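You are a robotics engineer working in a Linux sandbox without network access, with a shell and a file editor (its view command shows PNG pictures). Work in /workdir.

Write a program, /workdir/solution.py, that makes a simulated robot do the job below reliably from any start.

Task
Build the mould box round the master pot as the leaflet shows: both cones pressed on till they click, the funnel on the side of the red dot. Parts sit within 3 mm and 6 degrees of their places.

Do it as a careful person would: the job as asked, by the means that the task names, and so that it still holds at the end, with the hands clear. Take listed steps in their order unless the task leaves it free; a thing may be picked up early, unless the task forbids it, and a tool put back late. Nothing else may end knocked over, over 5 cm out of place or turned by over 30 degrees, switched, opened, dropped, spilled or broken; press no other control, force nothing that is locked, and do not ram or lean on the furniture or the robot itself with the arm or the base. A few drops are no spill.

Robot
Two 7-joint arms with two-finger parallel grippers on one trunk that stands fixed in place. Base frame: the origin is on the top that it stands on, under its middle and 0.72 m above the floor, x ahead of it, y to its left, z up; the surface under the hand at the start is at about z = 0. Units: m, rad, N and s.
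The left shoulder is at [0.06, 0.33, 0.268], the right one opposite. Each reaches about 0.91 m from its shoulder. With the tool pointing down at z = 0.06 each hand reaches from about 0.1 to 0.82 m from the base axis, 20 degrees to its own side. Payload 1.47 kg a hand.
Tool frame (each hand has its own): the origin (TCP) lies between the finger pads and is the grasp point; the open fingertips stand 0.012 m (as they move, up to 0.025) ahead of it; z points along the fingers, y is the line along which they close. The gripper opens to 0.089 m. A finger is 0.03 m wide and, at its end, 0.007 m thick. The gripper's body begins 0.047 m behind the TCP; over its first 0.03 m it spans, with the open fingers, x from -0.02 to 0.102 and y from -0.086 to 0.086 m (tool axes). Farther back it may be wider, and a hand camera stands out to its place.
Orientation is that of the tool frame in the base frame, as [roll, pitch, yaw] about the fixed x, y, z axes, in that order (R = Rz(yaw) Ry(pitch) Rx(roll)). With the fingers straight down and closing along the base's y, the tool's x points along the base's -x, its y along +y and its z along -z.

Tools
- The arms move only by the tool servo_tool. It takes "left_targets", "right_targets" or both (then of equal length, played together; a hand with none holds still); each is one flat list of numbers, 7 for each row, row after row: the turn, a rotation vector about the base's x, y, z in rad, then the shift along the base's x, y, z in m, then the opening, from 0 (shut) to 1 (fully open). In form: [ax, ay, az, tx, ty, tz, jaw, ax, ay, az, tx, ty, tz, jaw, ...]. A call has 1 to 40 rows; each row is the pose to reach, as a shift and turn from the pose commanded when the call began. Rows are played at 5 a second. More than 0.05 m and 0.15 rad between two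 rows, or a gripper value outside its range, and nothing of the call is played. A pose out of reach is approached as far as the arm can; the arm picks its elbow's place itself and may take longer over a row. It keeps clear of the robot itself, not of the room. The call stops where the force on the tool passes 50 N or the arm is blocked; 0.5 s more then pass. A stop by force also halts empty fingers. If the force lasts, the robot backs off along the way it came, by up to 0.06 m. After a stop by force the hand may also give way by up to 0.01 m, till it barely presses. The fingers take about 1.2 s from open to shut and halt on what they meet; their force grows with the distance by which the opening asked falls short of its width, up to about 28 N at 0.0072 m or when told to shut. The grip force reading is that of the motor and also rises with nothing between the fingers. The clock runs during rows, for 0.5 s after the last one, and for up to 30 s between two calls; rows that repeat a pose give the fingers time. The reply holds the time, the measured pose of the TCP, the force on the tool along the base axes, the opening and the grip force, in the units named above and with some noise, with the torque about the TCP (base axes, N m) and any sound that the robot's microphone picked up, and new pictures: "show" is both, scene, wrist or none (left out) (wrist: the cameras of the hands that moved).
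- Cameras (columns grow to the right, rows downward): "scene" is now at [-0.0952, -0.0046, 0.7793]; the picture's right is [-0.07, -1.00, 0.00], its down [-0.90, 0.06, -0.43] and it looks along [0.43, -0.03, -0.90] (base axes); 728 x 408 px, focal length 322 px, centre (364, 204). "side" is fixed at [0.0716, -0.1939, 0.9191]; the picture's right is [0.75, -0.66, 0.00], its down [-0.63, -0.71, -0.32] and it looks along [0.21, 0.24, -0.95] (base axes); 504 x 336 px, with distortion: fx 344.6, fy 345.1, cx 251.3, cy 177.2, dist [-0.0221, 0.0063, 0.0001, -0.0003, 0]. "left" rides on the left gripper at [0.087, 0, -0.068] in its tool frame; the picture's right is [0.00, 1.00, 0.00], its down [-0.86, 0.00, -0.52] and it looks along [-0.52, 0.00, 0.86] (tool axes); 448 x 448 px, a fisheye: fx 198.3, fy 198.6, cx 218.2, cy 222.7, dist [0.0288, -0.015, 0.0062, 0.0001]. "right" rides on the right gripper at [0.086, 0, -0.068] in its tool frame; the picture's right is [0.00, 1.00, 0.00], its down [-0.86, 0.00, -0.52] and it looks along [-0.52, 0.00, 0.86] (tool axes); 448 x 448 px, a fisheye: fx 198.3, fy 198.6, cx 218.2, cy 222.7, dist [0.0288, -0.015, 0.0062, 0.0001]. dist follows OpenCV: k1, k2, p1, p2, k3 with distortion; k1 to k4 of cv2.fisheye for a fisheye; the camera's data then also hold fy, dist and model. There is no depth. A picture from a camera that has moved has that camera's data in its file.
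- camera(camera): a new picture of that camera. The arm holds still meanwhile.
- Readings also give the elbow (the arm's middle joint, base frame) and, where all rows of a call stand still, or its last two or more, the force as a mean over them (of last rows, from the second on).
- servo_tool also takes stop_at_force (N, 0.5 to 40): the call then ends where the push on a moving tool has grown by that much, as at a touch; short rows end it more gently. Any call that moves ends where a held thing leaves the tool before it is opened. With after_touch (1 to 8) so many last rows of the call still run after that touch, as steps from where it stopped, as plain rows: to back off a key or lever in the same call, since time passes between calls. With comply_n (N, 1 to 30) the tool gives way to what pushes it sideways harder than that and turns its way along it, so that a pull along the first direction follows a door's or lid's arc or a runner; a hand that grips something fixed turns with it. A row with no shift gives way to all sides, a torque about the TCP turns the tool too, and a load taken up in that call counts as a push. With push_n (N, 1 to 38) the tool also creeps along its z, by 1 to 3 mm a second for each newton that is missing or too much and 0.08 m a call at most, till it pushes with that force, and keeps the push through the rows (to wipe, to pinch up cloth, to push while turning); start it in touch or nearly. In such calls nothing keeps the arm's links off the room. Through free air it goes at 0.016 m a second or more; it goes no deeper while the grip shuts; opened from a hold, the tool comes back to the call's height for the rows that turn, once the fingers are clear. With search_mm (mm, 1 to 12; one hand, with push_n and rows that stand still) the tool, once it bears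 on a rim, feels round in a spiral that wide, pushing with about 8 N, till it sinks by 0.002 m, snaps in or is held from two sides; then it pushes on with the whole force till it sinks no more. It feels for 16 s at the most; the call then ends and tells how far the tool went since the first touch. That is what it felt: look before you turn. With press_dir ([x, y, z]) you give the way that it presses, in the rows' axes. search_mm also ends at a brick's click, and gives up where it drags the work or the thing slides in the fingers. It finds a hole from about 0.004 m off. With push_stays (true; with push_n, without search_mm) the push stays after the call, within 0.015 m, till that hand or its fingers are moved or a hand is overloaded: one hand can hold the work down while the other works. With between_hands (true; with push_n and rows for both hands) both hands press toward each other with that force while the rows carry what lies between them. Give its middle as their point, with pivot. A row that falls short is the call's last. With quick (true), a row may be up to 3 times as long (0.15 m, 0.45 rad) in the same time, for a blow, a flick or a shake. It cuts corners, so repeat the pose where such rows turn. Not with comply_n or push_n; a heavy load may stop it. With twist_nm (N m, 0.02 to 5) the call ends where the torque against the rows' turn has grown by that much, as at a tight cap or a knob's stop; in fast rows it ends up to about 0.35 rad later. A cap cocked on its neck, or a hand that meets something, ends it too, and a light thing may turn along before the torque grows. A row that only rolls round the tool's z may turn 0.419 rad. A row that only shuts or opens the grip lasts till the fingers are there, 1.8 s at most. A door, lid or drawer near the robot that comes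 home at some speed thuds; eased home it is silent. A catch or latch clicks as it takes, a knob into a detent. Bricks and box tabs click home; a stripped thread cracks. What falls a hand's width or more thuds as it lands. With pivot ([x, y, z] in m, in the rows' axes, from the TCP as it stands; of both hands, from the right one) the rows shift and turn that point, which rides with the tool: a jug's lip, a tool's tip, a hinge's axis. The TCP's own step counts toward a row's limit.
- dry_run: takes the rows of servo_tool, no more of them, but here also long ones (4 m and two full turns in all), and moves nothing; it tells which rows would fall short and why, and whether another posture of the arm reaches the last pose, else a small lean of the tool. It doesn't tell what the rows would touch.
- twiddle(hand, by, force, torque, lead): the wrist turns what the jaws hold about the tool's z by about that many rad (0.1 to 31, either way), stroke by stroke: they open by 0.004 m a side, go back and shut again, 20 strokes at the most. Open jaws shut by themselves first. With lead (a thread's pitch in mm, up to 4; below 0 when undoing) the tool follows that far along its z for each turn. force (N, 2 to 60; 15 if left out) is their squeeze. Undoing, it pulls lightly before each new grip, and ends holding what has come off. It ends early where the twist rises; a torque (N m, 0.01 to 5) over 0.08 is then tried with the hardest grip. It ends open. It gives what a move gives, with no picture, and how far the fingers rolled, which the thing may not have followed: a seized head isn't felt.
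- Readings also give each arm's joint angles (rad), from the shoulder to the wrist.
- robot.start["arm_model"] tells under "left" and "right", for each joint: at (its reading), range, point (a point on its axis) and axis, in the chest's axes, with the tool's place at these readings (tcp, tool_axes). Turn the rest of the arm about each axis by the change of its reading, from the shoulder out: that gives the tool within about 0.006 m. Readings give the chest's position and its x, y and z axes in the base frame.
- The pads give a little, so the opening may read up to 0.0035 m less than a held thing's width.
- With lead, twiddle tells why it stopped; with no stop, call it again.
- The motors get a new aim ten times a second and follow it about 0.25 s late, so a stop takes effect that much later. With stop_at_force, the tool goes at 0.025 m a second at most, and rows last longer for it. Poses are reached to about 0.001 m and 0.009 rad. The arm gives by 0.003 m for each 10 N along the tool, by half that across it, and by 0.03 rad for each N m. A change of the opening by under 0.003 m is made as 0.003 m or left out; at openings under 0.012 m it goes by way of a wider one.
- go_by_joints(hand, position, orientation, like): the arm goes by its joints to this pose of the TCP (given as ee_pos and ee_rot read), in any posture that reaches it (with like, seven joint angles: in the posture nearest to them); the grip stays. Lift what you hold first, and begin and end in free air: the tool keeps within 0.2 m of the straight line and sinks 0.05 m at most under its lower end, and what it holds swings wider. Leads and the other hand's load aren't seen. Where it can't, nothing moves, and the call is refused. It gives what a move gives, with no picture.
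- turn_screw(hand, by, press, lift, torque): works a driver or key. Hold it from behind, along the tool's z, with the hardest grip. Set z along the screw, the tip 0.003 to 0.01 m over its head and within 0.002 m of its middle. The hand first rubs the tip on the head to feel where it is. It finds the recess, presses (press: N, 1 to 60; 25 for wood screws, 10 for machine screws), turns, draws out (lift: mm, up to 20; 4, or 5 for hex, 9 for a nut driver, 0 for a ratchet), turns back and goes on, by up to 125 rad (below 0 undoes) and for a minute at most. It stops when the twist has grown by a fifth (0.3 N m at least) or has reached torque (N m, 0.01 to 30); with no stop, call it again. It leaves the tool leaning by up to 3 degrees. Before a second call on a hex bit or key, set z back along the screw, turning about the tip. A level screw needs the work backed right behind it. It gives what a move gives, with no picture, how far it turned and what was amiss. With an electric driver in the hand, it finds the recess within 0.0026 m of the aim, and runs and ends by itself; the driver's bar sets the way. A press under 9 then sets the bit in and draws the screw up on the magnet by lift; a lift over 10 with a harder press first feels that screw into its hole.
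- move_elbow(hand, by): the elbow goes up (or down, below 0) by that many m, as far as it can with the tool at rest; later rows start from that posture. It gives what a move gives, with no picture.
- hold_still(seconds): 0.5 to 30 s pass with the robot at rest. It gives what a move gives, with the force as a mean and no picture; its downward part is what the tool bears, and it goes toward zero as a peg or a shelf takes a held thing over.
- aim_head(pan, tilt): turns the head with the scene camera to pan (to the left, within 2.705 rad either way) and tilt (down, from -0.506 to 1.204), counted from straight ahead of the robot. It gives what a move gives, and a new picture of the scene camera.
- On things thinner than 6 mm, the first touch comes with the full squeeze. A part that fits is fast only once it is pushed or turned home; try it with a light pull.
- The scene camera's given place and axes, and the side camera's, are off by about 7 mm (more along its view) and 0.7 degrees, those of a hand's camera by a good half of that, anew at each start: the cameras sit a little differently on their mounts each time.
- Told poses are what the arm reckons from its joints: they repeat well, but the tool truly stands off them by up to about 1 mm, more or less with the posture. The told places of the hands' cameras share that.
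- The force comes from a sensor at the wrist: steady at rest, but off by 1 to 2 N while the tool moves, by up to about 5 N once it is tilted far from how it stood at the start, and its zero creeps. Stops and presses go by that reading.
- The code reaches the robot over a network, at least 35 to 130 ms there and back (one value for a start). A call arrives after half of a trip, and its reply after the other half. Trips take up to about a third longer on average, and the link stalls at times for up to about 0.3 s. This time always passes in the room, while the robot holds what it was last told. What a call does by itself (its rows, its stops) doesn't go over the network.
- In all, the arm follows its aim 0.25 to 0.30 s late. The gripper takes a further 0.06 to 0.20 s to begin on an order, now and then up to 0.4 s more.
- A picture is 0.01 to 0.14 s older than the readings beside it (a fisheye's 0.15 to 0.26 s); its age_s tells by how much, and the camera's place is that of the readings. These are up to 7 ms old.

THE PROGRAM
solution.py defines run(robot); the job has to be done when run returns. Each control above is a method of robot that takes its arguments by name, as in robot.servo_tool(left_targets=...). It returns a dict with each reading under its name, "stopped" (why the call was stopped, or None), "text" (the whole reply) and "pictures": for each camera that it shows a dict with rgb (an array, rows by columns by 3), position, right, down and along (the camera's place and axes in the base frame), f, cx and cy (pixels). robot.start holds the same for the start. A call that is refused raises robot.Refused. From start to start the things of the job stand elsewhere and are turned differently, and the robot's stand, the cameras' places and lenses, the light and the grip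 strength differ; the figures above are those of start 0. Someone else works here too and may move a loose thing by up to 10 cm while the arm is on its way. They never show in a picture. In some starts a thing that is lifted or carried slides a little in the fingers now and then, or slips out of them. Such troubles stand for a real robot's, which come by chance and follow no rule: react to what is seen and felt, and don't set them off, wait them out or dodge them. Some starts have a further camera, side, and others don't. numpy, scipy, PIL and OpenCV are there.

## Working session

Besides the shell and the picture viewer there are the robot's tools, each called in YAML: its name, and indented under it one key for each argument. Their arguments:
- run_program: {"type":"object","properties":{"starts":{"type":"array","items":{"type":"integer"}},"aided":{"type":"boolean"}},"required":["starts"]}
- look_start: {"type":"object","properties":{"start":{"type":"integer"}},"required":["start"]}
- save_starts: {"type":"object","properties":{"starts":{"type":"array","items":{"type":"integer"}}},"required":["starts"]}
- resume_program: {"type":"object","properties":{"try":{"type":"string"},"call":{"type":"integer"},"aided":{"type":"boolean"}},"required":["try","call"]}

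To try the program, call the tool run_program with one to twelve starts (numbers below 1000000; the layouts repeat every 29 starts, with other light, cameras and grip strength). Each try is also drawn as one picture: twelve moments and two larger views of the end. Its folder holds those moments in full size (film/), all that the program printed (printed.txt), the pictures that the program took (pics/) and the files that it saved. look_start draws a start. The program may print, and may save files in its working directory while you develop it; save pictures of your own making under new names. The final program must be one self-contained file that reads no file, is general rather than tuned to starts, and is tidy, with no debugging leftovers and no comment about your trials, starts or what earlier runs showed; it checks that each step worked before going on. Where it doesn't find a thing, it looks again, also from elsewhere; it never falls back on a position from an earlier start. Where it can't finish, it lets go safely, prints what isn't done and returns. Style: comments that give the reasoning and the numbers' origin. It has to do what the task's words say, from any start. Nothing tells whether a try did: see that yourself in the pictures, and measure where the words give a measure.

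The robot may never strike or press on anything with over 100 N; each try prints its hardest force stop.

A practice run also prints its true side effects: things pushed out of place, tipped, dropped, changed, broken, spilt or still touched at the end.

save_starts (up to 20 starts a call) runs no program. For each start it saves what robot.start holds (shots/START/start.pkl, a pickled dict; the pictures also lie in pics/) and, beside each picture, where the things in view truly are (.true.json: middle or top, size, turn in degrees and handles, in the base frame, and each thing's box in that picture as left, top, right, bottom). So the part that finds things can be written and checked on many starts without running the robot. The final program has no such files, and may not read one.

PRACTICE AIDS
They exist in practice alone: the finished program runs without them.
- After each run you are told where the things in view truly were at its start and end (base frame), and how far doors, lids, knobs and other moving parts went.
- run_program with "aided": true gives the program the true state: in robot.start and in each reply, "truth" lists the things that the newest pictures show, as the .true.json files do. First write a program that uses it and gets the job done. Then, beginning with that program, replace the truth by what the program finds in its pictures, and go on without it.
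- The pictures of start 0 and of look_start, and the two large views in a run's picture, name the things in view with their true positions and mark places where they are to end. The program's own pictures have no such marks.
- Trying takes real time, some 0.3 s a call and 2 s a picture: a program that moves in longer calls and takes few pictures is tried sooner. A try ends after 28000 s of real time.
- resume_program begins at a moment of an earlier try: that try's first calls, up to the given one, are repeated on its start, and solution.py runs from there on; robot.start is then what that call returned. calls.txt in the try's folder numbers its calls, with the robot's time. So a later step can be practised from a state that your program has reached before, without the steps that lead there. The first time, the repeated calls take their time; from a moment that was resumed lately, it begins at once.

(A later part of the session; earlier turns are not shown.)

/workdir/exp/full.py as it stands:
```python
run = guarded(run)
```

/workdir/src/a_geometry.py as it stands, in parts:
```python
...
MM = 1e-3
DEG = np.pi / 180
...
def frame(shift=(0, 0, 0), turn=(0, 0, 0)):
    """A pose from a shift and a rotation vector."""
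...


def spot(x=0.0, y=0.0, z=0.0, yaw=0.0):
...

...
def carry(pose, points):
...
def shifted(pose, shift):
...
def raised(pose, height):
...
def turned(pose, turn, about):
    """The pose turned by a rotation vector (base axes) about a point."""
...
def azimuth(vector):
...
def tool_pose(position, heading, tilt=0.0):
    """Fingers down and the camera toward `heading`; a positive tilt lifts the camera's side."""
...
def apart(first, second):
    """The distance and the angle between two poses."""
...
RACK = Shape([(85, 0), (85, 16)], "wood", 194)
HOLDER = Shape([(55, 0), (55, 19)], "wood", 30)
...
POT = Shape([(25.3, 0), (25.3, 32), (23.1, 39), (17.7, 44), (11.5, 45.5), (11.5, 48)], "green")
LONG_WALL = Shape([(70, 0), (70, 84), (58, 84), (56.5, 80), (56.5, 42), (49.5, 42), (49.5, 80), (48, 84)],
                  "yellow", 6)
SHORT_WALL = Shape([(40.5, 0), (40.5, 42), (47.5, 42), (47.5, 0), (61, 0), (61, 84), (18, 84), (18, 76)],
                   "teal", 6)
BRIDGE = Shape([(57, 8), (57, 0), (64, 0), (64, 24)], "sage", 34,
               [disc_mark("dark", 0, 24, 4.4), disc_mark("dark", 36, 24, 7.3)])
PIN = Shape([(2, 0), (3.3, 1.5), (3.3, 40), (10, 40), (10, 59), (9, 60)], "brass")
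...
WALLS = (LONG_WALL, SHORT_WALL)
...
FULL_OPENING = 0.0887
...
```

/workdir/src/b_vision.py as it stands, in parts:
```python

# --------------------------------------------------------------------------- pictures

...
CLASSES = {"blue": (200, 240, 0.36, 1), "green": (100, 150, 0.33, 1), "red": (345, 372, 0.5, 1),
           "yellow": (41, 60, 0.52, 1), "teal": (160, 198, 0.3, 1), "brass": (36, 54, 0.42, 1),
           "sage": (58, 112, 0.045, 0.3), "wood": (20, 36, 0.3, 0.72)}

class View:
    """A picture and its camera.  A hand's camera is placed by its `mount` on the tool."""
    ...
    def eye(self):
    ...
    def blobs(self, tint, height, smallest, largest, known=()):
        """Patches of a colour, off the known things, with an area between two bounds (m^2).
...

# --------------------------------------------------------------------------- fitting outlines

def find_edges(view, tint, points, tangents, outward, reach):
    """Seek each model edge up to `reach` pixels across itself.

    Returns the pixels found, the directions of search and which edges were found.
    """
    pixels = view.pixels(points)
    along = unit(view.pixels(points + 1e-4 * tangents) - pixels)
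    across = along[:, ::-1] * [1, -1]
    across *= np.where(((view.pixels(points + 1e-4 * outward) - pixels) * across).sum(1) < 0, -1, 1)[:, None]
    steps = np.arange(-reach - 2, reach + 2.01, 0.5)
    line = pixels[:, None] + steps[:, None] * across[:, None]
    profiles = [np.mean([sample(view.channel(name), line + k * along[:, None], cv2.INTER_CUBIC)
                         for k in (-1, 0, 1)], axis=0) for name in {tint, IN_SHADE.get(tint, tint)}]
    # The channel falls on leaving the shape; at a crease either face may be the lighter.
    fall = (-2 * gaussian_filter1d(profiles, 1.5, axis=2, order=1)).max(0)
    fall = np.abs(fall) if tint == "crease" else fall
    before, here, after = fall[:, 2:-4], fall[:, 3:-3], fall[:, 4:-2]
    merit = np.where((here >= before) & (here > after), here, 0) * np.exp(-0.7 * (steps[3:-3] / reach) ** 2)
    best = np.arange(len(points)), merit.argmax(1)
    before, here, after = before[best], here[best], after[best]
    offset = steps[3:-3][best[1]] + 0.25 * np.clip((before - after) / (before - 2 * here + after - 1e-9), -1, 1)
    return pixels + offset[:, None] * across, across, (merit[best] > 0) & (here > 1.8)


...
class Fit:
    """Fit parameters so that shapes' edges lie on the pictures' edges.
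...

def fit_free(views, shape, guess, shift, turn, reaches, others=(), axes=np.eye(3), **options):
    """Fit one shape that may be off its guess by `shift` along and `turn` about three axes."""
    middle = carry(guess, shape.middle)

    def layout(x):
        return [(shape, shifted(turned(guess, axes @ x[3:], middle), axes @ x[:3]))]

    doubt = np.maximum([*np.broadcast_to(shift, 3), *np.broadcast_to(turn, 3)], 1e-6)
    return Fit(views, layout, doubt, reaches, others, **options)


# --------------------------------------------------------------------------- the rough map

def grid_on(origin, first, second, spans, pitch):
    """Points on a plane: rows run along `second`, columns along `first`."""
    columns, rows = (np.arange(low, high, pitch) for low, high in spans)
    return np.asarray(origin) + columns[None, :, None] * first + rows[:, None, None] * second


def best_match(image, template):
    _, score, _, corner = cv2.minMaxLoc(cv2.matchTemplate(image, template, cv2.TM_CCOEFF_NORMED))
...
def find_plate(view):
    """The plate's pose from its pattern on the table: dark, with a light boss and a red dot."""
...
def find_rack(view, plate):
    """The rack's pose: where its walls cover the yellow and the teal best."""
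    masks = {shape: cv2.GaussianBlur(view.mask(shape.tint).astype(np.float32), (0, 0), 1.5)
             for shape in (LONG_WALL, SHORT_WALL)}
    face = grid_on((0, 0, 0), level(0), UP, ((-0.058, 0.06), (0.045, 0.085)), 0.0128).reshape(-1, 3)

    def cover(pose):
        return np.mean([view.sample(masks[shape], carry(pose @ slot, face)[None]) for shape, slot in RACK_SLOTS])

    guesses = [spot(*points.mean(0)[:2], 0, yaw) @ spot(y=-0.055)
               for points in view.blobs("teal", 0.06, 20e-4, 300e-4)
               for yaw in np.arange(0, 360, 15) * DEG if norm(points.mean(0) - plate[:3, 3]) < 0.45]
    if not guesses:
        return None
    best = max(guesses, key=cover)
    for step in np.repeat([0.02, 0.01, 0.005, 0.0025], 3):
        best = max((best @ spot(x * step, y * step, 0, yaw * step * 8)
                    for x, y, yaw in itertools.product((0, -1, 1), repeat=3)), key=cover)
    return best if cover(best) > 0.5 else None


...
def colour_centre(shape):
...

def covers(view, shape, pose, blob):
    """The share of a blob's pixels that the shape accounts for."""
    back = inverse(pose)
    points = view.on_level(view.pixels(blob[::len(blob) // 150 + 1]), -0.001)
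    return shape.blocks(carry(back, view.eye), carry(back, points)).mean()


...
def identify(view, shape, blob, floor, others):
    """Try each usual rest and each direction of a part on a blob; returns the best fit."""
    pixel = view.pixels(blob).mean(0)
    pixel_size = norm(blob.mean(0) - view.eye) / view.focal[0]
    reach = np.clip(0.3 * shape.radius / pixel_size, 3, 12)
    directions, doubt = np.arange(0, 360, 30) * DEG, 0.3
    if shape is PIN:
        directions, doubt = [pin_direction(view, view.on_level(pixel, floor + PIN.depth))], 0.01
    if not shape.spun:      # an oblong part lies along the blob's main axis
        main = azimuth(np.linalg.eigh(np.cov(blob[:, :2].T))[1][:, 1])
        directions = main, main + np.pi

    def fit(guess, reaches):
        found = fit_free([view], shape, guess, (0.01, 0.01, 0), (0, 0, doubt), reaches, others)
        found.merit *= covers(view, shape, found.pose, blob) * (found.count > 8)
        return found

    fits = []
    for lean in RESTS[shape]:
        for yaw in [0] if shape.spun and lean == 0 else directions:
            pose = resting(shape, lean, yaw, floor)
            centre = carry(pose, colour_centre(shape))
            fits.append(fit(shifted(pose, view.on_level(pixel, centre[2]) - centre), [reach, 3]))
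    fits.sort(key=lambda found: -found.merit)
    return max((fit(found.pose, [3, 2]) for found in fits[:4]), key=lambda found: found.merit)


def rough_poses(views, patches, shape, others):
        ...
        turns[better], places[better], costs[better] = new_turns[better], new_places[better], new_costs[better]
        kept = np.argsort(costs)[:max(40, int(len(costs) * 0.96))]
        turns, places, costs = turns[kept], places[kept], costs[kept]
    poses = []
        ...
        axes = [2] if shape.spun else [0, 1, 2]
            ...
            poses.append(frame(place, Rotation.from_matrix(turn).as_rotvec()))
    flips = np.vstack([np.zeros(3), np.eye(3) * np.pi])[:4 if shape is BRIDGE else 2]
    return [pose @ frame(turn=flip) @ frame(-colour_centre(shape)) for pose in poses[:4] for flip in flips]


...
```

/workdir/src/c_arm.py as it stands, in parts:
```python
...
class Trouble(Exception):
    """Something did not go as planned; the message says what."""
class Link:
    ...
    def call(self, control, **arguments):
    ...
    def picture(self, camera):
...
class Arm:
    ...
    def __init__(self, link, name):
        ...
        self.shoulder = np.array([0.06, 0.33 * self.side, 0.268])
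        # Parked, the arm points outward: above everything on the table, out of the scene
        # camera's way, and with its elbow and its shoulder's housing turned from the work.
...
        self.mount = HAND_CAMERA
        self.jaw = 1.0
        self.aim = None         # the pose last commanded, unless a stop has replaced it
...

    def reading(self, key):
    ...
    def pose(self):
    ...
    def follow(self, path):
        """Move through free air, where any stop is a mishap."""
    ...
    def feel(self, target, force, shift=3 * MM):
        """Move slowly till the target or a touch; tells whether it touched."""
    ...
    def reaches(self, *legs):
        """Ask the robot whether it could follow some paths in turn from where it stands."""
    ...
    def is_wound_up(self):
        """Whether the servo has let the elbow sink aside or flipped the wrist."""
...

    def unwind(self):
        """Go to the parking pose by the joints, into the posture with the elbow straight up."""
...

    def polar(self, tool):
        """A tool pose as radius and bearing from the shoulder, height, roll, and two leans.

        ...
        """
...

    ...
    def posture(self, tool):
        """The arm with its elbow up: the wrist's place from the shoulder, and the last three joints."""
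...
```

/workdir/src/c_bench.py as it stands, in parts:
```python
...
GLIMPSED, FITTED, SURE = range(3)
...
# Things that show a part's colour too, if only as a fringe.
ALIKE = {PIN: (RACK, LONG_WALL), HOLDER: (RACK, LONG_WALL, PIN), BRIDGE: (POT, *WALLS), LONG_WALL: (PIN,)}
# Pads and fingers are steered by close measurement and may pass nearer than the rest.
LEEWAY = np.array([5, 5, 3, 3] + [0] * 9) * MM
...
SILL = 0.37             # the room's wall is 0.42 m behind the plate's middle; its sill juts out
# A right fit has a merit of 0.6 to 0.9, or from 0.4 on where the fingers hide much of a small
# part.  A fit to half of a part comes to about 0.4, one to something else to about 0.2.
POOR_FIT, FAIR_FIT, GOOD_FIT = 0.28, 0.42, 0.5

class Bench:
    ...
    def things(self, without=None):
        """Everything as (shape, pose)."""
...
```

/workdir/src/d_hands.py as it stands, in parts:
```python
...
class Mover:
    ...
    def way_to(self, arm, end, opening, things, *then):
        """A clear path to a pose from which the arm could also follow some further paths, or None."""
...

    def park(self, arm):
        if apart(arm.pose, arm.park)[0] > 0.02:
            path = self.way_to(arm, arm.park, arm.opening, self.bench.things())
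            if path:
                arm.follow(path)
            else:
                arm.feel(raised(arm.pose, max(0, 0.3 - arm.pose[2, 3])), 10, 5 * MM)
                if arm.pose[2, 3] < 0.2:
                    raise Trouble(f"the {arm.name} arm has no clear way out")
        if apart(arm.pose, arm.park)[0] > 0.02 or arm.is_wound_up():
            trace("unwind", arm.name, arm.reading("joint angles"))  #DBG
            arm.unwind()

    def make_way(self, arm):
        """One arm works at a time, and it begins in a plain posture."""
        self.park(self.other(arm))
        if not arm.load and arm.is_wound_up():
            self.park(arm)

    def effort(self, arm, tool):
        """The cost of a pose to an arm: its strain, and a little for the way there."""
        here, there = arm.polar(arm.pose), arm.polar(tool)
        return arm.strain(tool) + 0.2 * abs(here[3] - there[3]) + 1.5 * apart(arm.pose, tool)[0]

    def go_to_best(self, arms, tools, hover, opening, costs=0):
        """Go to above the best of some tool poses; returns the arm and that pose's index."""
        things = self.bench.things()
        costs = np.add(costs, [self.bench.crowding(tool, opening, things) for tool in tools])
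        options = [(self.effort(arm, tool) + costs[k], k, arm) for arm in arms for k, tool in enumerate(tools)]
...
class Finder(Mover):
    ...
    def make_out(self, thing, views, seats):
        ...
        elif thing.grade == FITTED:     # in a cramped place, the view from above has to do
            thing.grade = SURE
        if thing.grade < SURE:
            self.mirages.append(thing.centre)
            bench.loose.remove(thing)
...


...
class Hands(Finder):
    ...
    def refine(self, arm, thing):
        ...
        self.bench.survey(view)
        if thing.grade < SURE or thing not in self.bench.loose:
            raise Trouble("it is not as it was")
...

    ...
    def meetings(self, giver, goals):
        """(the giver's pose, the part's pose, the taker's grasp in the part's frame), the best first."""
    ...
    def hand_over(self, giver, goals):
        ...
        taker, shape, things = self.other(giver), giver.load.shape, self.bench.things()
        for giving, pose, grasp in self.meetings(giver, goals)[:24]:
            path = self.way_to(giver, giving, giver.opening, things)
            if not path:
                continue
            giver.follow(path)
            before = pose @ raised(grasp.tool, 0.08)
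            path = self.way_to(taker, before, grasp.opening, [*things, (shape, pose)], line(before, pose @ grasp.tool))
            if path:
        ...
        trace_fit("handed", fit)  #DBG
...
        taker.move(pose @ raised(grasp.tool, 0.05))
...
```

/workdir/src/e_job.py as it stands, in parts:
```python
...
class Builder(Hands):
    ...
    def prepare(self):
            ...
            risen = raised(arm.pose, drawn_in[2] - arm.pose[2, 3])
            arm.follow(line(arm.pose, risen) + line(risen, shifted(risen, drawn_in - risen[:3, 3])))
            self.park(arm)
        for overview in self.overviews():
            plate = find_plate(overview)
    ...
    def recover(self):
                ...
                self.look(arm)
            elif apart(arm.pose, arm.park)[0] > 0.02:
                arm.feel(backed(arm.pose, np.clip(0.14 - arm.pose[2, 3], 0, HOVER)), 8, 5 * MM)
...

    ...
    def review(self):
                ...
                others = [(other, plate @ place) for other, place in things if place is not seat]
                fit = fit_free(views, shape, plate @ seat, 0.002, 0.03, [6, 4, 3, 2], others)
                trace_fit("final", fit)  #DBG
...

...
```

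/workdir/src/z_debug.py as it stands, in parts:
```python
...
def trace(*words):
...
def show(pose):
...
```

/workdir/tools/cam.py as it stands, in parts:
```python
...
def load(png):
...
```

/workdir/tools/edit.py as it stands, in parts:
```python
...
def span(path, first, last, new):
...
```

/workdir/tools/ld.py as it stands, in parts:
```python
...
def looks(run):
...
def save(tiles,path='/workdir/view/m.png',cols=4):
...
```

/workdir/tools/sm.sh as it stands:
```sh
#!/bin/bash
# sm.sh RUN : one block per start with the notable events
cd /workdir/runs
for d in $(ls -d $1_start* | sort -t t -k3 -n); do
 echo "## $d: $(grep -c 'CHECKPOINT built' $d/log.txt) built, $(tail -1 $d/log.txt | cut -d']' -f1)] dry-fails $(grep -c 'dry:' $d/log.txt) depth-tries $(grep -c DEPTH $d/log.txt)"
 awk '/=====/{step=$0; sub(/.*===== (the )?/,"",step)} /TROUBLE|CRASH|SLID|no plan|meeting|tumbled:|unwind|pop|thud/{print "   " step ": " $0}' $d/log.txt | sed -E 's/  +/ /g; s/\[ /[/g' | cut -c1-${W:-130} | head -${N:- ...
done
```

```bash
cd /workdir && sed -n '1674,1697p' runs/028_start18/calls.txt | tr '\n' ';'; awk '{n=substr($1,2)+0; if(n>=1674)print}' runs/028_start18/log.txt | cut -c1-160 | head; ls runs/028_start18/pics | tail -8; ls runs/028_start18/film
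```

```text
1674 2262.8 s servo_tool;1675 2263.6 s servo_tool;1676 2263.7 s camera;1677 2264.5 s dry_run;1678 2273.1 s servo_tool;1679 2274.1 s servo_tool;1680 2274.2 s dry_run;1681 2283.0 s servo_tool;1682 2284.2 s servo_tool;1683 2286.0 s servo_tool;1684 2286.8 s servo_tool;1685 2286.9 s camera;1686 2287.7 s dry_run;1687 2296.3 s servo_tool;1688 2297.1 s servo_tool;1689 2297.2 s dry_run;1690 2306.0 s servo_tool;1691 2307.2 s servo_tool;1692 2309.0 s servo_tool;1693 2309.8 s servo_tool;1694 2309.9 s camera;1695 2310.1 s dry_run;1696 2318.7 s servo_tool;1697 2319.6 s servo_tool;[1676 2264s] map FUNNEL[238  12] l0 y0 g0 ; all: FH
[1682 2284s]    reply: stopped in row 2 (right hand): the force on the tool passed its limit at 50 N (the readings are from after the stop); the commanded pose 
[1682 2284s] TROUBLE the right arm did not get there (stopped in row 2 (right hand): the force on the tool passed its limit at 50 N (the readings are from after
[1685 2287s] map FUNNEL[ 255 -297] l0 y83 g0 ; all: FFH
[1691 2307s]    reply: stopped in row 2 (right hand): the force on the tool passed its limit at 50 N (the readings are from after the stop); the commanded pose 
[1691 2307s] TROUBLE the right arm did not get there (stopped in row 2 (right hand): the force on the tool passed its limit at 50 N (the readings are from after
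[1694 2310s] map FUNNEL[ 255 -296] l0 y83 g0 ; all: FFH
[1697 2320s] SPENT {'servo_tool': 2011, 'n_servo_tool': 1298, 'dry_run': 125, 'n_dry_run': 179, 'go_by_joints': 10, 'n_go_by_joints': 4, 'camera': 161, 'n_camer
976_right.json
976_right.png
983_right.json
983_right.png
996_right.json
996_right.png
999_right.json
999_right.png
00_0s.png
01_60s.png
02_128s.png
03_210s.png
04_329s.png
05_507s.png
06_824s.png
07_1017s.png
08_1259s.png
09_1555s.png
10_1917s.png
11_2320s.png
```

```bash
cd /workdir && cat > /tmp/t5.py <<'EOF'
from tools.ld import *
run='028_start18'; L=looks(run)
for c in (1676,1685,1694): print(c,L[c]['name'],show(L[c]['tool']))
print(L[1685]['png'])
save([cv2.imread(L[1685]['png']),cv2.imread('runs/028_start18/film/11_2320s.png')[:448,:800]],cols=2)
EOF
python /tmp/t5.py
```

```text
1676 right [238  12 207] h-59 t1
1685 right [181 -20 140] h30 t0
1694 right [183 -19 139] h30 t0
/workdir/runs/028_start18/pics/1752_right.png
```

View /workdir/view/m.png

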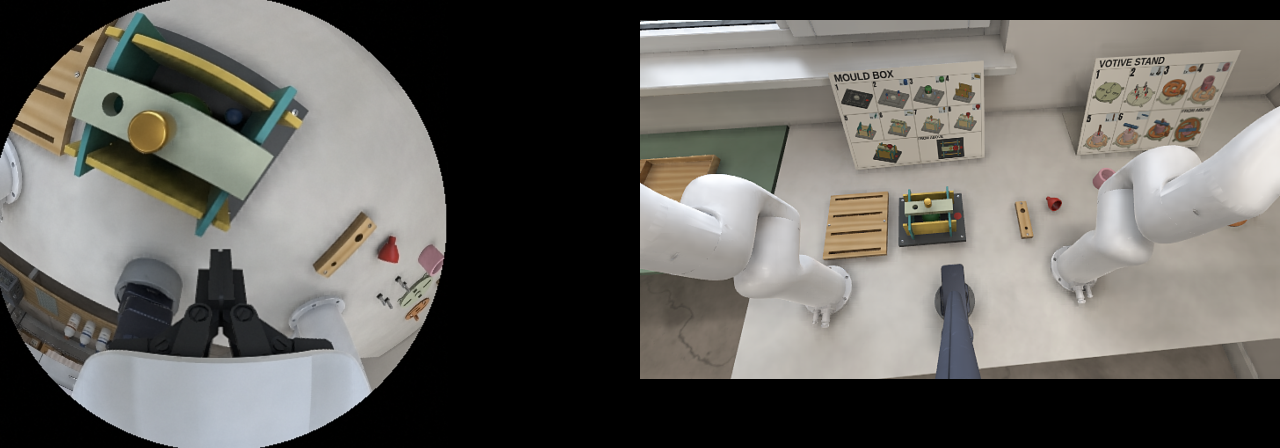

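```bash
cd /workdir && python - <<'EOF'
from tools.edit import *
# colours, rack
sub('b_vision.py', '"yellow": (41, 60, 0.52, 1), "teal": (160, 198, 0.3, 1)', '"yellow": (39.5, 60, 0.46, 1), "teal": (143, 198, 0.2, 1)')
sub('b_vision.py', '"wood": (20, 36, 0.3, 0.72)', '"wood": (22, 39, 0.24, 0.6)')
sub('b_vision.py', 'view.blobs("teal", 0.06, 20e-4, 300e-4)', 'view.blobs("teal", 0.06, 8e-4, 300e-4)')
sub('b_vision.py', 'return best if cover(best) > 0.5 else None', 'return best if cover(best) > 0.45 else None')
sub('c_bench.py', 'ALIKE = {PIN: (RACK, LONG_WALL), HOLDER: (RACK, LONG_WALL, PIN), BRIDGE: (POT, *WALLS), LONG_WALL: (PIN,)}',
 'ALIKE = {PIN: (RACK, LONG_WALL), HOLDER: (RACK, LONG_WALL, PIN), BRIDGE: (POT, *WALLS),\n         LONG_WALL: (PIN,), SHORT_WALL: (POT,)}')
# bridge flip
span('b_vision.py', 'def fit_free(', '# ------', '''def fit_free(views, shape, guess, shift, turn, reaches, others=(), axes=np.eye(3), **options):
    """Fit one shape that may be off its guess by `shift` along and `turn` about three axes."""
    doubt = np.maximum([*np.broadcast_to(shift, 3), *np.broadcast_to(turn, 3)], 1e-6)

    def fit_from(start, reaches):
        middle = carry(start, shape.middle)
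        return Fit(views, lambda x: [(shape, shifted(turned(start, axes @ x[3:], middle), axes @ x[:3]))],
                   doubt, reaches, others, **options)

    fit = fit_from(guess, reaches)
    if shape is BRIDGE:
        # Its outline is the same end for end; only the 24 points round the funnel's hole tell.
        # Each point that is seen counts for or against, so a hole out of sight does no harm.
        other = fit_from(fit.pose @ spot(yaw=np.pi), reaches[-1:])
        if other.count * (other.merit - FAIR_FIT) > fit.count * (fit.merit - FAIR_FIT) + 4:
            return other
    return fit


''')
s=open('/workdir/src/c_bench.py').read(); a=s.index("# A right fit has"); b=s.index("\n",s.index("POOR_FIT, FAIR_FIT"))+1
block=s[a:b]; open('/workdir/src/c_bench.py','w').write(s[:a]+s[b:])
sub('b_vision.py', 'def find_edges(', block+'\n\ndef find_edges(')
sub('b_vision.py', '''fitting outlines

''', '''fitting outlines

''')
sub('b_vision.py', '''        main = azimuth(np.linalg.eigh(np.cov(blob[:, :2].T))[1][:, 1])
        directions = main, main + np.pi
''', '''        directions = [main_axis(blob) + turn for turn in (0, 0.1, -0.1)]
''')
sub('b_vision.py', 'def covers(view', '''def main_axis(blob):
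    return azimuth(np.linalg.eigh(np.cov(blob[:, :2].T))[1][:, 1])


def covers(view''')
sub('c_bench.py', 'azimuth(np.linalg.eigh(np.cov(blob[:, :2].T))[1][:, 1])', 'main_axis(blob)')
sub('b_vision.py', '''    flips = np.vstack([np.zeros(3), np.eye(3) * np.pi])[:4 if shape is BRIDGE else 2]
    return [pose @ frame(turn=flip) @ frame(-colour_centre(shape)) for pose in poses[:4] for flip in flips]
''', '''    return [pose @ frame(turn=(flip, 0, 0)) @ frame(-colour_centre(shape)) for pose in poses[:4] for flip in (0, np.pi)]
''')
sub('d_hands.py', "if thing.grade < SURE or thing not in self.bench.loose:", "if thing.grade < SURE or thing not in self.bench.loose or apart(fit.pose, before)[1] > 1:")
sub('d_hands.py', "pose = fit.pose if fit.merit > FAIR_FIT else pose", "pose = fit.pose if fit.merit > FAIR_FIT and apart(fit.pose, pose)[1] < 1 else pose")
sub('e_job.py', '''        thing.grade = SURE
        return thing
''', '''        if apart(fit.pose, seat)[1] > 1:        # the bridge is the wrong way round
            thing.pose = seat @ spot(yaw=np.pi)
        thing.grade = SURE
        return thing
''')
sub('e_job.py', "plate @ seat, 0.002, 0.03, [6, 4, 3, 2], others)", "plate @ seat, 0.0005, 0.005, [4, 3, 2], others)")
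# jaw
sub('d_hands.py', '''                if path:
                    arm.follow(path)
                    return arm, k
''', '''                if path:
                    arm.jaw = arm.jaw if arm.load else opening / FULL_OPENING
                    arm.follow(path)
                    return arm, k
''')
# park and ready
span('c_arm.py', '        # Parked, the arm points', '        self.mount = HAND', '''        # Parked, the arm points outward: above everything on the table, out of the scene
        # camera's way, and with its elbow and its shoulder's housing turned from the work.
        self.park = tool_pose((-0.03, 0.84 * self.side, 0.34), 1.75 * self.side)
        self.ready = tool_pose((0.36, 0.33 * self.side, 0.33), 0)
''')
span('c_arm.py', '    def unwind(self):', '    def polar', '''    def is_near(self, pose):
        return apart(self.pose, pose)[0] < 0.02

    def go_plainly(self, pose):
        """Go by the joints to a pose with the fingers down, into the posture with the elbow straight up.

        The servo would share such a wide swing between two joints, and so twist the elbow aside.
        """
        self.aim = None
        self.link.call("go_by_joints", hand=self.name, position=pose[:3, 3].tolist(),
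                       orientation=Rotation.from_matrix(pose[:3, :3]).as_euler("xyz").tolist(),
                       like=[-self.side * float(self.polar(pose)[1]), -0.2, 0, 1.9, 0, 1.4, 0])
        if not self.is_near(pose):
            raise Trouble(f"the {self.name} arm was stopped on its way")

''')
span('d_hands.py', '    def park(self, arm):', '    def effort', '''    def park(self, arm):
        if arm.is_near(arm.park):
            return
        if not arm.is_near(arm.ready):
            path = self.way_to(arm, arm.ready, arm.opening, self.bench.things())
            if path:
                arm.follow(path)
            else:
                arm.feel(raised(arm.pose, max(0, 0.33 - arm.pose[2, 3])), 10, 5 * MM)
                if arm.pose[2, 3] < 0.2:
                    raise Trouble(f"the {arm.name} arm has no clear way out")
        trace("park", arm.name, arm.reading("joint angles"))  #DBG
        arm.go_plainly(arm.park)

    def call_up(self, arm):
        """Have an arm ready for work, in a plain posture."""
        if not arm.load and arm.is_wound_up():
            trace("unwind", arm.name, arm.reading("joint angles"))  #DBG
            self.park(arm)
        if arm.is_near(arm.park):
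            arm.go_plainly(arm.ready)

    def make_way(self, arm):
        """One arm works at a time."""
        self.park(self.other(arm))
        self.call_up(arm)

''')
sub('d_hands.py', '''        for giving, pose, grasp in self.meetings(giver, goals)[:24]:
''', '''        for giving, pose, grasp in self.meetings(giver, goals)[:24]:
''')
sub('d_hands.py', '''            giver.follow(path)
''', '''            giver.follow(path)
            self.call_up(taker)
''')
sub('e_job.py', '''drawn_in - risen[:3, 3])))
            self.park(arm)
''', '''drawn_in - risen[:3, 3])))
            arm.go_plainly(arm.park)
''')
sub('e_job.py', "elif apart(arm.pose, arm.park)[0] > 0.02:", "elif not arm.is_near(arm.park):")
EOF
./build.sh exp/full.py && cat > /tmp/t6.py <<'EOF'
from tools.ld import *
LAY=pickle.load(open('tools/layouts.pkl','rb'))
def truth(n):
    walls=[q['centre'] for q in LAY[n%29] if q['name'].endswith(' wall')]
    return np.array([np.mean([w[0] for w in walls]),walls[0][1]])
out=[]
fs=[p for p in glob.glob('runs/0[12][5-8]_start*/pics/*_scene.png') if '/000_' not in p]
seen=set()
for p in sorted(fs):
    run=p.split('/')[1]
    if run in seen or run.startswith('026'): continue
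    seen.add(run)
    v=View(picture(p)); pl=find_plate(v)
    if pl is None: out.append(f'{run} noplate'); continue
    r=find_rack(v,pl); t=truth(int(run.split('start')[1]))
    out.append(f"{run[:3]}/{run[9:]} "+('NONE' if r is None else f"{np.round((r[:2,3]-pl[:2,3]-(0.0025,0.215))*1000).astype(int)} {azimuth(r[:3,0])/DEG+90:.0f}"))
print(' | '.join(out))
for n in ('013_scene','014_scene','019_left','027_right'):
    v=View(picture(f'runs/028_start23/pics/{n}.png')); print(n,show(find_rack(v,find_plate(v))))
EOF
python /tmp/t6.py; ls tools
```

```text
016/1 [-2  0] -3 | 016/2 [-11  -9] 1 | 016/3 [ -5 -13] -0 | 016/4 [-5 -2] -1 | 016/5 [-2 -6] -1 | 016/6 [-3 -7] -0 | 016/7 [ -3 -12] -0 | 016/8 [ 0 -8] -0 | 017/0 [ 2 -2] -2 | 018/1 [0 0] -3 | 018/2 [-11 -10] 1 | 018/3 [ -5 -11] -0 | 018/4 [-4 -2] -1 | 018/5 [-2 -6] -1 | 018/6 [-3 -7] -0 | 018/8 [ 0 -8] -0 | 025/14 [ 2 -2] -1 | 025/2 [-12  -2] -0 | 025/21 [ 0 -2] -1 | 025/4 [-2 -2] -1 | 028/18 [-8 -2] -1 | 028/2 [-12  -2] -1 | 028/23 [ -3 -14] 1 | 028/4 [-2 -2] -1
013_scene [228.9 316.7   0. ] yaw-88.6 lean0.0
014_scene [224.6 314.7   0. ] yaw-88.6 lean0.0
019_left [239.  309.4   0. ] yaw-88.5 lean0.0
027_right [243.5 307.1   0. ] yaw-88.5 lean0.0
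cam.py
draw.py
edge.py
edit.py
exlib.py
fitplate.py
last.sh
layouts.pkl
ld.py
lg.sh
merits.py
mont.py
offplan.py
reach.py
reach2.py
sm.sh
t_cal.py
t_col.py
t_ct.py
t_det.py
t_finger.py
t_held.py
t_lens.py
t_pin.py
t_prof.py
t_survey.py
truth.py
```

run_program:
  starts: [23,18,25,26,5,11]
  aided: true

```text
start 23: the program ran to its end; ended at 734 s after 512 calls; force stops 0; side effects: none; picture: runs/029_start23/film.png
truly, at the start (base frame, m): master pot middle [0.011, 0.108, 0.024], turned -166.0 degrees; long wall middle [0.157, 0.315, 0.046], turned -90.0 degrees; short wall middle [0.267, 0.315, 0.046], turned -90.0 degrees; long wall middle [0.212, 0.315, 0.046], turned -90.0 degrees; short wall middle [0.322, 0.315, 0.046], turned -90.0 degrees; pouring bridge middle [0.403, -0.134, 0.012], turned 50.0 degrees; weight pin middle [0.234, -0.046, 0.01], turned -55.0 degrees; small funnel middle [0.343, -0.244, 0.021], turned 148.0 degrees; register cone middle [0.332, -0.03, 0.007], turned 59.0 degrees; register cone middle [0.083, 0.224, 0.007], turned -74.0 degrees; mould box leaflet middle [0.477, 0.177, 0.128], turned -91.0 degrees
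truly, at the end (base frame, m): master pot middle [0.237, 0.101, 0.04], turned -167.0 degrees; long wall middle [0.193, 0.1, 0.046], turned -90.0 degrees; short wall middle [0.237, 0.047, 0.046], turned 180.0 degrees; long wall middle [0.281, 0.1, 0.046], turned -90.0 degrees; short wall middle [0.237, 0.153, 0.046], turned 180.0 degrees; pouring bridge middle [0.237, 0.1, 0.084], turned -90.0 degrees; weight pin middle [0.238, 0.1, 0.094], turned -35.0 degrees; small funnel middle [0.238, 0.064, 0.104], turned 162.0 degrees; register cone middle [0.264, 0.064, 0.026], turned -52.0 degrees; register cone middle [0.21, 0.136, 0.026], turned -131.0 degrees; spiral plate middle [0.196, -0.798, 0.013], turned -100.0 degrees; votive lid middle [0.24, 0.92, 0.015], turned -70.0 degrees
The mould box is built.
finished, real 764s

start 18: the program ran to its end; ended at 838 s after 587 calls; force stops 0; side effects: none; picture: runs/029_start18/film.png
truly, at the start (base frame, m): master pot middle [0.177, -0.315, 0.024], turned -86.0 degrees; long wall middle [0.157, 0.265, 0.046], turned -90.0 degrees; short wall middle [0.267, 0.265, 0.046], turned -90.0 degrees; long wall middle [0.212, 0.265, 0.046], turned -90.0 degrees; short wall middle [0.322, 0.265, 0.046], turned -90.0 degrees; pouring bridge middle [0.315, -0.211, 0.012], turned -122.0 degrees; weight pin middle [0.344, 0.06, 0.01], turned 57.0 degrees; small funnel middle [0.072, 0.081, 0.021], turned -9.0 degrees; register cone middle [0.094, 0.213, 0.007], turned 165.0 degrees; register cone middle [0.094, 0.013, 0.007], turned -163.0 degrees; mould box leaflet middle [0.531, 0.079, 0.128], turned -88.0 degrees
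truly, at the end (base frame, m): master pot middle [0.237, 0.05, 0.04], turned 35.0 degrees; long wall middle [0.193, 0.05, 0.046], turned -90.0 degrees; short wall middle [0.237, -0.003, 0.046], turned -180.0 degrees; long wall middle [0.281, 0.051, 0.046], turned -90.0 degrees; short wall middle [0.237, 0.103, 0.046], turned 0.0 degrees; pouring bridge middle [0.236, 0.05, 0.084], turned -90.0 degrees; weight pin middle [0.236, 0.05, 0.094], turned 76.0 degrees; small funnel middle [0.237, 0.014, 0.104], turned 5.0 degrees; register cone middle [0.21, 0.086, 0.026], turned -63.0 degrees; register cone middle [0.264, 0.014, 0.026], turned -37.0 degrees; spiral plate middle [0.196, -0.848, 0.013], turned -100.0 degrees
truly, parts that move: right window handle turns from 0 (shut) to 90 (open) degrees: 0 at the start, 0 to 0 on the way, 0 at the end
The mould box is built.
finished, real 821s

start 25: the program ran to its end; ended at 725 s after 514 calls; force stops 0; side effects: none; picture: runs/029_start25/film.png
truly, at the start (base frame, m): master pot middle [0.468, 0.1, 0.024], turned 139.0 degrees; long wall middle [0.257, 0.265, 0.046], turned -90.0 degrees; short wall middle [0.367, 0.265, 0.046], turned -90.0 degrees; long wall middle [0.312, 0.265, 0.046], turned -90.0 degrees; short wall middle [0.422, 0.265, 0.046], turned -90.0 degrees; pouring bridge middle [0.434, -0.129, 0.012], turned 73.0 degrees; weight pin middle [0.265, -0.288, 0.01], turned -60.0 degrees; small funnel middle [0.333, -0.187, 0.021], turned 75.0 degrees; register cone middle [0.15, -0.169, 0.007], turned 97.0 degrees; register cone middle [0.463, 0.003, 0.007], turned 168.0 degrees; mould box leaflet middle [0.625, 0.068, 0.128], turned -91.0 degrees
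truly, at the end (base frame, m): master pot middle [0.337, 0.049, 0.04], turned 119.0 degrees; long wall middle [0.293, 0.05, 0.046], turned -90.0 degrees; short wall middle [0.337, -0.003, 0.046], turned -180.0 degrees; long wall middle [0.381, 0.05, 0.046], turned -90.0 degrees; short wall middle [0.337, 0.103, 0.046], turned 0.0 degrees; pouring bridge middle [0.338, 0.05, 0.084], turned -90.0 degrees; weight pin middle [0.338, 0.051, 0.094], turned -36.0 degrees; small funnel middle [0.338, 0.014, 0.104], turned 105.0 degrees; register cone middle [0.31, 0.086, 0.026], turned 170.0 degrees; register cone middle [0.364, 0.014, 0.026], turned -38.0 degrees
The mould box is built.
finished, real 706s

start 26: the program ran to its end; ended at 730 s after 514 calls; force stops 0; side effects: none; picture: runs/029_start26/film.png
truly, at the start (base frame, m): master pot middle [0.198, 0.036, 0.024], turned 37.0 degrees; long wall middle [0.257, 0.215, 0.046], turned -90.0 degrees; short wall middle [0.367, 0.215, 0.046], turned -90.0 degrees; long wall middle [0.312, 0.215, 0.046], turned -90.0 degrees; short wall middle [0.422, 0.215, 0.046], turned -90.0 degrees; pouring bridge middle [0.542, -0.297, 0.012], turned -139.0 degrees; weight pin middle [0.252, -0.251, 0.01], turned -77.0 degrees; small funnel middle [0.42, -0.108, 0.021], turned -61.0 degrees; register cone middle [0.138, -0.033, 0.007], turned 45.0 degrees; register cone middle [0.516, -0.212, 0.007], turned -16.0 degrees; mould box leaflet middle [0.614, 0.033, 0.128], turned -94.0 degrees
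truly, at the end (base frame, m): master pot middle [0.337, 0.0, 0.04], turned 14.0 degrees; long wall middle [0.293, 0.0, 0.046], turned -90.0 degrees; short wall middle [0.337, -0.053, 0.046], turned -180.0 degrees; long wall middle [0.381, 0.0, 0.046], turned -90.0 degrees; short wall middle [0.337, 0.053, 0.046], turned -180.0 degrees; pouring bridge middle [0.338, 0.0, 0.084], turned -90.0 degrees; weight pin middle [0.338, -0.001, 0.094], turned -177.0 degrees; small funnel middle [0.337, -0.036, 0.104], turned -101.0 degrees; register cone middle [0.364, -0.036, 0.026], turned -79.0 degrees; register cone middle [0.31, 0.036, 0.026], turned -11.0 degrees
The mould box is built.
finished, real 743s

start 5: the program ran to its end; ended at 644 s after 465 calls; force stops 0; side effects: none; picture: runs/029_start5/film.png
truly, at the start (base frame, m): master pot middle [0.285, -0.229, 0.024], turned 58.0 degrees; long wall middle [0.257, 0.165, 0.046], turned -90.0 degrees; short wall middle [0.367, 0.165, 0.046], turned -90.0 degrees; long wall middle [0.312, 0.165, 0.046], turned -90.0 degrees; short wall middle [0.422, 0.165, 0.046], turned -90.0 degrees; pouring bridge middle [0.433, -0.207, 0.012], turned -92.0 degrees; weight pin middle [0.396, -0.344, 0.01], turned -2.0 degrees; small funnel middle [0.141, -0.266, 0.021], turned 56.0 degrees; register cone middle [0.323, 0.063, 0.007], turned -20.0 degrees; register cone middle [0.572, -0.225, 0.007], turned 42.0 degrees; mould box leaflet middle [0.622, 0.045, 0.128], turned -88.0 degrees; votive mould middle [0.417, -0.59, 0.025], turned 90.0 degrees; sliding pin middle [0.327, -0.565, 0.016], turned -83.0 degrees; sliding pin middle [0.327, -0.62, 0.016], turned -87.0 degrees; sliding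 pin middle [0.267, -0.565, 0.016], turned -91.0 degrees; votive stand leaflet middle [0.621, -0.75, 0.128], turned -90.0 degrees
truly, at the end (base frame, m): master pot middle [0.337, -0.05, 0.04], turned 79.0 degrees; long wall middle [0.293, -0.05, 0.046], turned -90.0 degrees; short wall middle [0.337, -0.103, 0.046], turned -180.0 degrees; long wall middle [0.381, -0.05, 0.046], turned -90.0 degrees; short wall middle [0.337, 0.003, 0.046], turned -180.0 degrees; pouring bridge middle [0.338, -0.05, 0.084], turned -90.0 degrees; weight pin middle [0.338, -0.049, 0.094], turned -10.0 degrees; small funnel middle [0.338, -0.085, 0.104], turned 93.0 degrees; register cone middle [0.364, -0.086, 0.026], turned 150.0 degrees; register cone middle [0.31, -0.014, 0.026], turned -24.0 degrees
The mould box is built.
finished, real 693s

start 11: the program ran to its end; ended at 681 s after 492 calls; force stops 0; side effects: none; picture: runs/029_start11/film.png
truly, at the start (base frame, m): master pot middle [0.141, -0.23, 0.024], turned -54.0 degrees; long wall middle [0.257, 0.315, 0.046], turned -90.0 degrees; short wall middle [0.367, 0.315, 0.046], turned -90.0 degrees; long wall middle [0.312, 0.315, 0.046], turned -90.0 degrees; short wall middle [0.422, 0.315, 0.046], turned -90.0 degrees; pouring bridge middle [0.312, -0.243, 0.012], turned -155.0 degrees; weight pin middle [0.45, -0.026, 0.01], turned -105.0 degrees; small funnel middle [0.229, -0.041, 0.021], turned -88.0 degrees; register cone middle [0.466, 0.203, 0.007], turned -43.0 degrees; register cone middle [0.455, 0.041, 0.007], turned -171.0 degrees; mould box leaflet middle [0.607, 0.06, 0.128], turned -89.0 degrees
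truly, at the end (base frame, m): master pot middle [0.337, 0.1, 0.04], turned -23.0 degrees; long wall middle [0.293, 0.1, 0.046], turned -90.0 degrees; short wall middle [0.337, 0.047, 0.046], turned 0.0 degrees; long wall middle [0.381, 0.1, 0.046], turned -90.0 degrees; short wall middle [0.337, 0.153, 0.046], turned 180.0 degrees; pouring bridge middle [0.338, 0.101, 0.084], turned -90.0 degrees; weight pin middle [0.338, 0.101, 0.094], turned 146.0 degrees; small funnel middle [0.338, 0.065, 0.104], turned -27.0 degrees; register cone middle [0.31, 0.136, 0.026], turned -39.0 degrees; register cone middle [0.364, 0.064, 0.026], turned -55.0 degrees
The mould box is built.
finished, real 712s
```

```bash
cd /workdir && cp -r src src_v3 && wc -l src/* && tools/sm.sh 029 | cut -c1-200 | head -150
```

```text
   363 src/a_geometry.py
   498 src/b_vision.py
   225 src/c_arm.py
   149 src/c_bench.py
   534 src/d_hands.py
   331 src/e_job.py
   152 src/z_debug.py
  2252 total
## 029_start5: 10 built, [465 644s] dry-fails 0 depth-tries 11
 first cone: [34 64s] no plan: refused 0
 second cone: [116 179s] no plan: refused 0
 funnel: [446 604s] unwind left [-0.852 0.93 1.595 2.51 -0.113 0.264 -1.189]
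## 029_start11: 10 built, [492 681s] dry-fails 0 depth-tries 14
 first cone: [60 100s] unwind right [-0.492 0.846 1.18 2.244 0.71 0.618 -2.194]
 second cone: [99 153s] no plan: refused 0
 second cone: [142 219s] unwind right [-0.663 1.278 1.316 2.285 -0.113 0.487 -1.602]
 first short wall: [288 405s] TROUBLE it slipped
 first short wall: [308 428s] tumbled: [0.54 0.81 0.4 0.41 0.19 0.22 0. 0.26] [367.9 323.3 4.4] yaw90.5 lean8.2
 first short wall: [308 428s] fit tumbled: x [1.5 0.8 -4.3 26.1 -34.4 -7.8] swell -0.5 merit 0.81 n 307
 weight pin: [408 558s] unwind left [-1.353 0.574 2.107 2.501 -0.574 1.037 -0.421]
## 029_start18: 10 built, [587 838s] dry-fails 22 depth-tries 16
 first cone: [38 70s] no plan: refused 0
 second cone: [124 192s] no plan: refused 2
 second cone: [172 268s] unwind right [2.508 -0.757 -1.874 2.438 0.613 0.78 -2.246]
 first long wall: [284 412s] fit SLID: x [0.2 0.7 0.1 0.8 -51.5 10.1 9. ] swell 0.2 merit 0.70 n 104
 second long wall: [333 470s] TROUBLE it has shifted in the fingers
 second long wall: [341 478s] fit SLID: x [-0.1 -0.9 0.1 2.1 87.2 18.7 6.2] swell -0.3 merit 0.54 n 114
 second long wall: [378 531s] tumbled: [0.68 0.81 0. 0.52 0. 0. 0.12 0.09] [451.7 -285.1 -0.5] yaw-12.7 lean0.2
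 second long wall: [378 531s] fit tumbled: x [0.7 1.2 -2.8 56.2 18.4 -2. ] swell -0.4 merit 0.81 n 502
## 029_start23: 10 built, [512 734s] dry-fails 18 depth-tries 18
 second cone: [108 163s] TROUBLE the fingers did not close on it
 second cone: [128 201s] tumbled: [0.28 0. 0.5 0. 0.36 0.43] [6 172 8] h-2 t-85
 second cone: [128 201s] fit tumbled: x [-0.6 -0.7 -0.1 -0.1 0.2 0.7] swell -0.4 merit 0.67 n 148
 second cone: [150 242s] unwind right [-0.674 1.164 1.367 2.592 0.176 0.213 -1.791]
 first long wall: [247 374s] fit SLID: x [-1.9 -1.1 -0.7 1.3 46. -3.1 5.2] swell 0.6 merit 0.56 n 95
 first long wall: [255 382s] fit SLID: x [0.8 -0.2 0.3 -2.3 -39.3 -1.5 9.3] swell 1.0 merit 0.65 n 133
 second long wall: [264 391s] unwind right [-1.016 0.426 1.969 2.539 -0.382 0.522 -0.323]
 first short wall: [321 461s] unwind left [-0.956 -0.787 2.108 1.843 0.131 1.833 2.491]
## 029_start25: 10 built, [514 724s] dry-fails 6 depth-tries 14
 second cone: [117 188s] unwind left [-0.846 -0.7 2.1 2.208 -0.456 1.164 2.297]
 pot: [158 245s] TROUBLE it is not as it was
 second long wall: [237 332s] TROUBLE it slipped
 second long wall: [264 389s] tumbled: [0.71 0.62 0.34 0. 0.2 0.18 0.1 0.11] [256.8 256.4 8.6] yaw-89.7 lean3.8
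 second long wall: [264 389s] fit tumbled: x [0.5 -6.1 4.5 -66. 1.7 4. ] swell -0.3 merit 0.72 n 368
 weight pin: [400 565s] no plan: refused 2
## 029_start26: 10 built, [514 730s] dry-fails 7 depth-tries 12
 second cone: [94 143s] no plan: refused 0
 second cone: [107 162s] TROUBLE the fingers did not close on it
 second cone: [122 182s] tumbled: [0.52 0.51 0.53 0.47] [591 -213 9] h171 t-86
 second cone: [122 182s] fit tumbled: x [-0.3 -0.1 0.9 -1.4 -8.9 -0.9] swell -0.4 merit 0.90 n 75
 second cone: [122 182s] no plan: refused 0
 weight pin: [398 537s] no plan: refused 3
 weight pin: [421 577s] unwind left [0.154 -0.195 1.112 2.608 0.298 0.644 -1.623]
```

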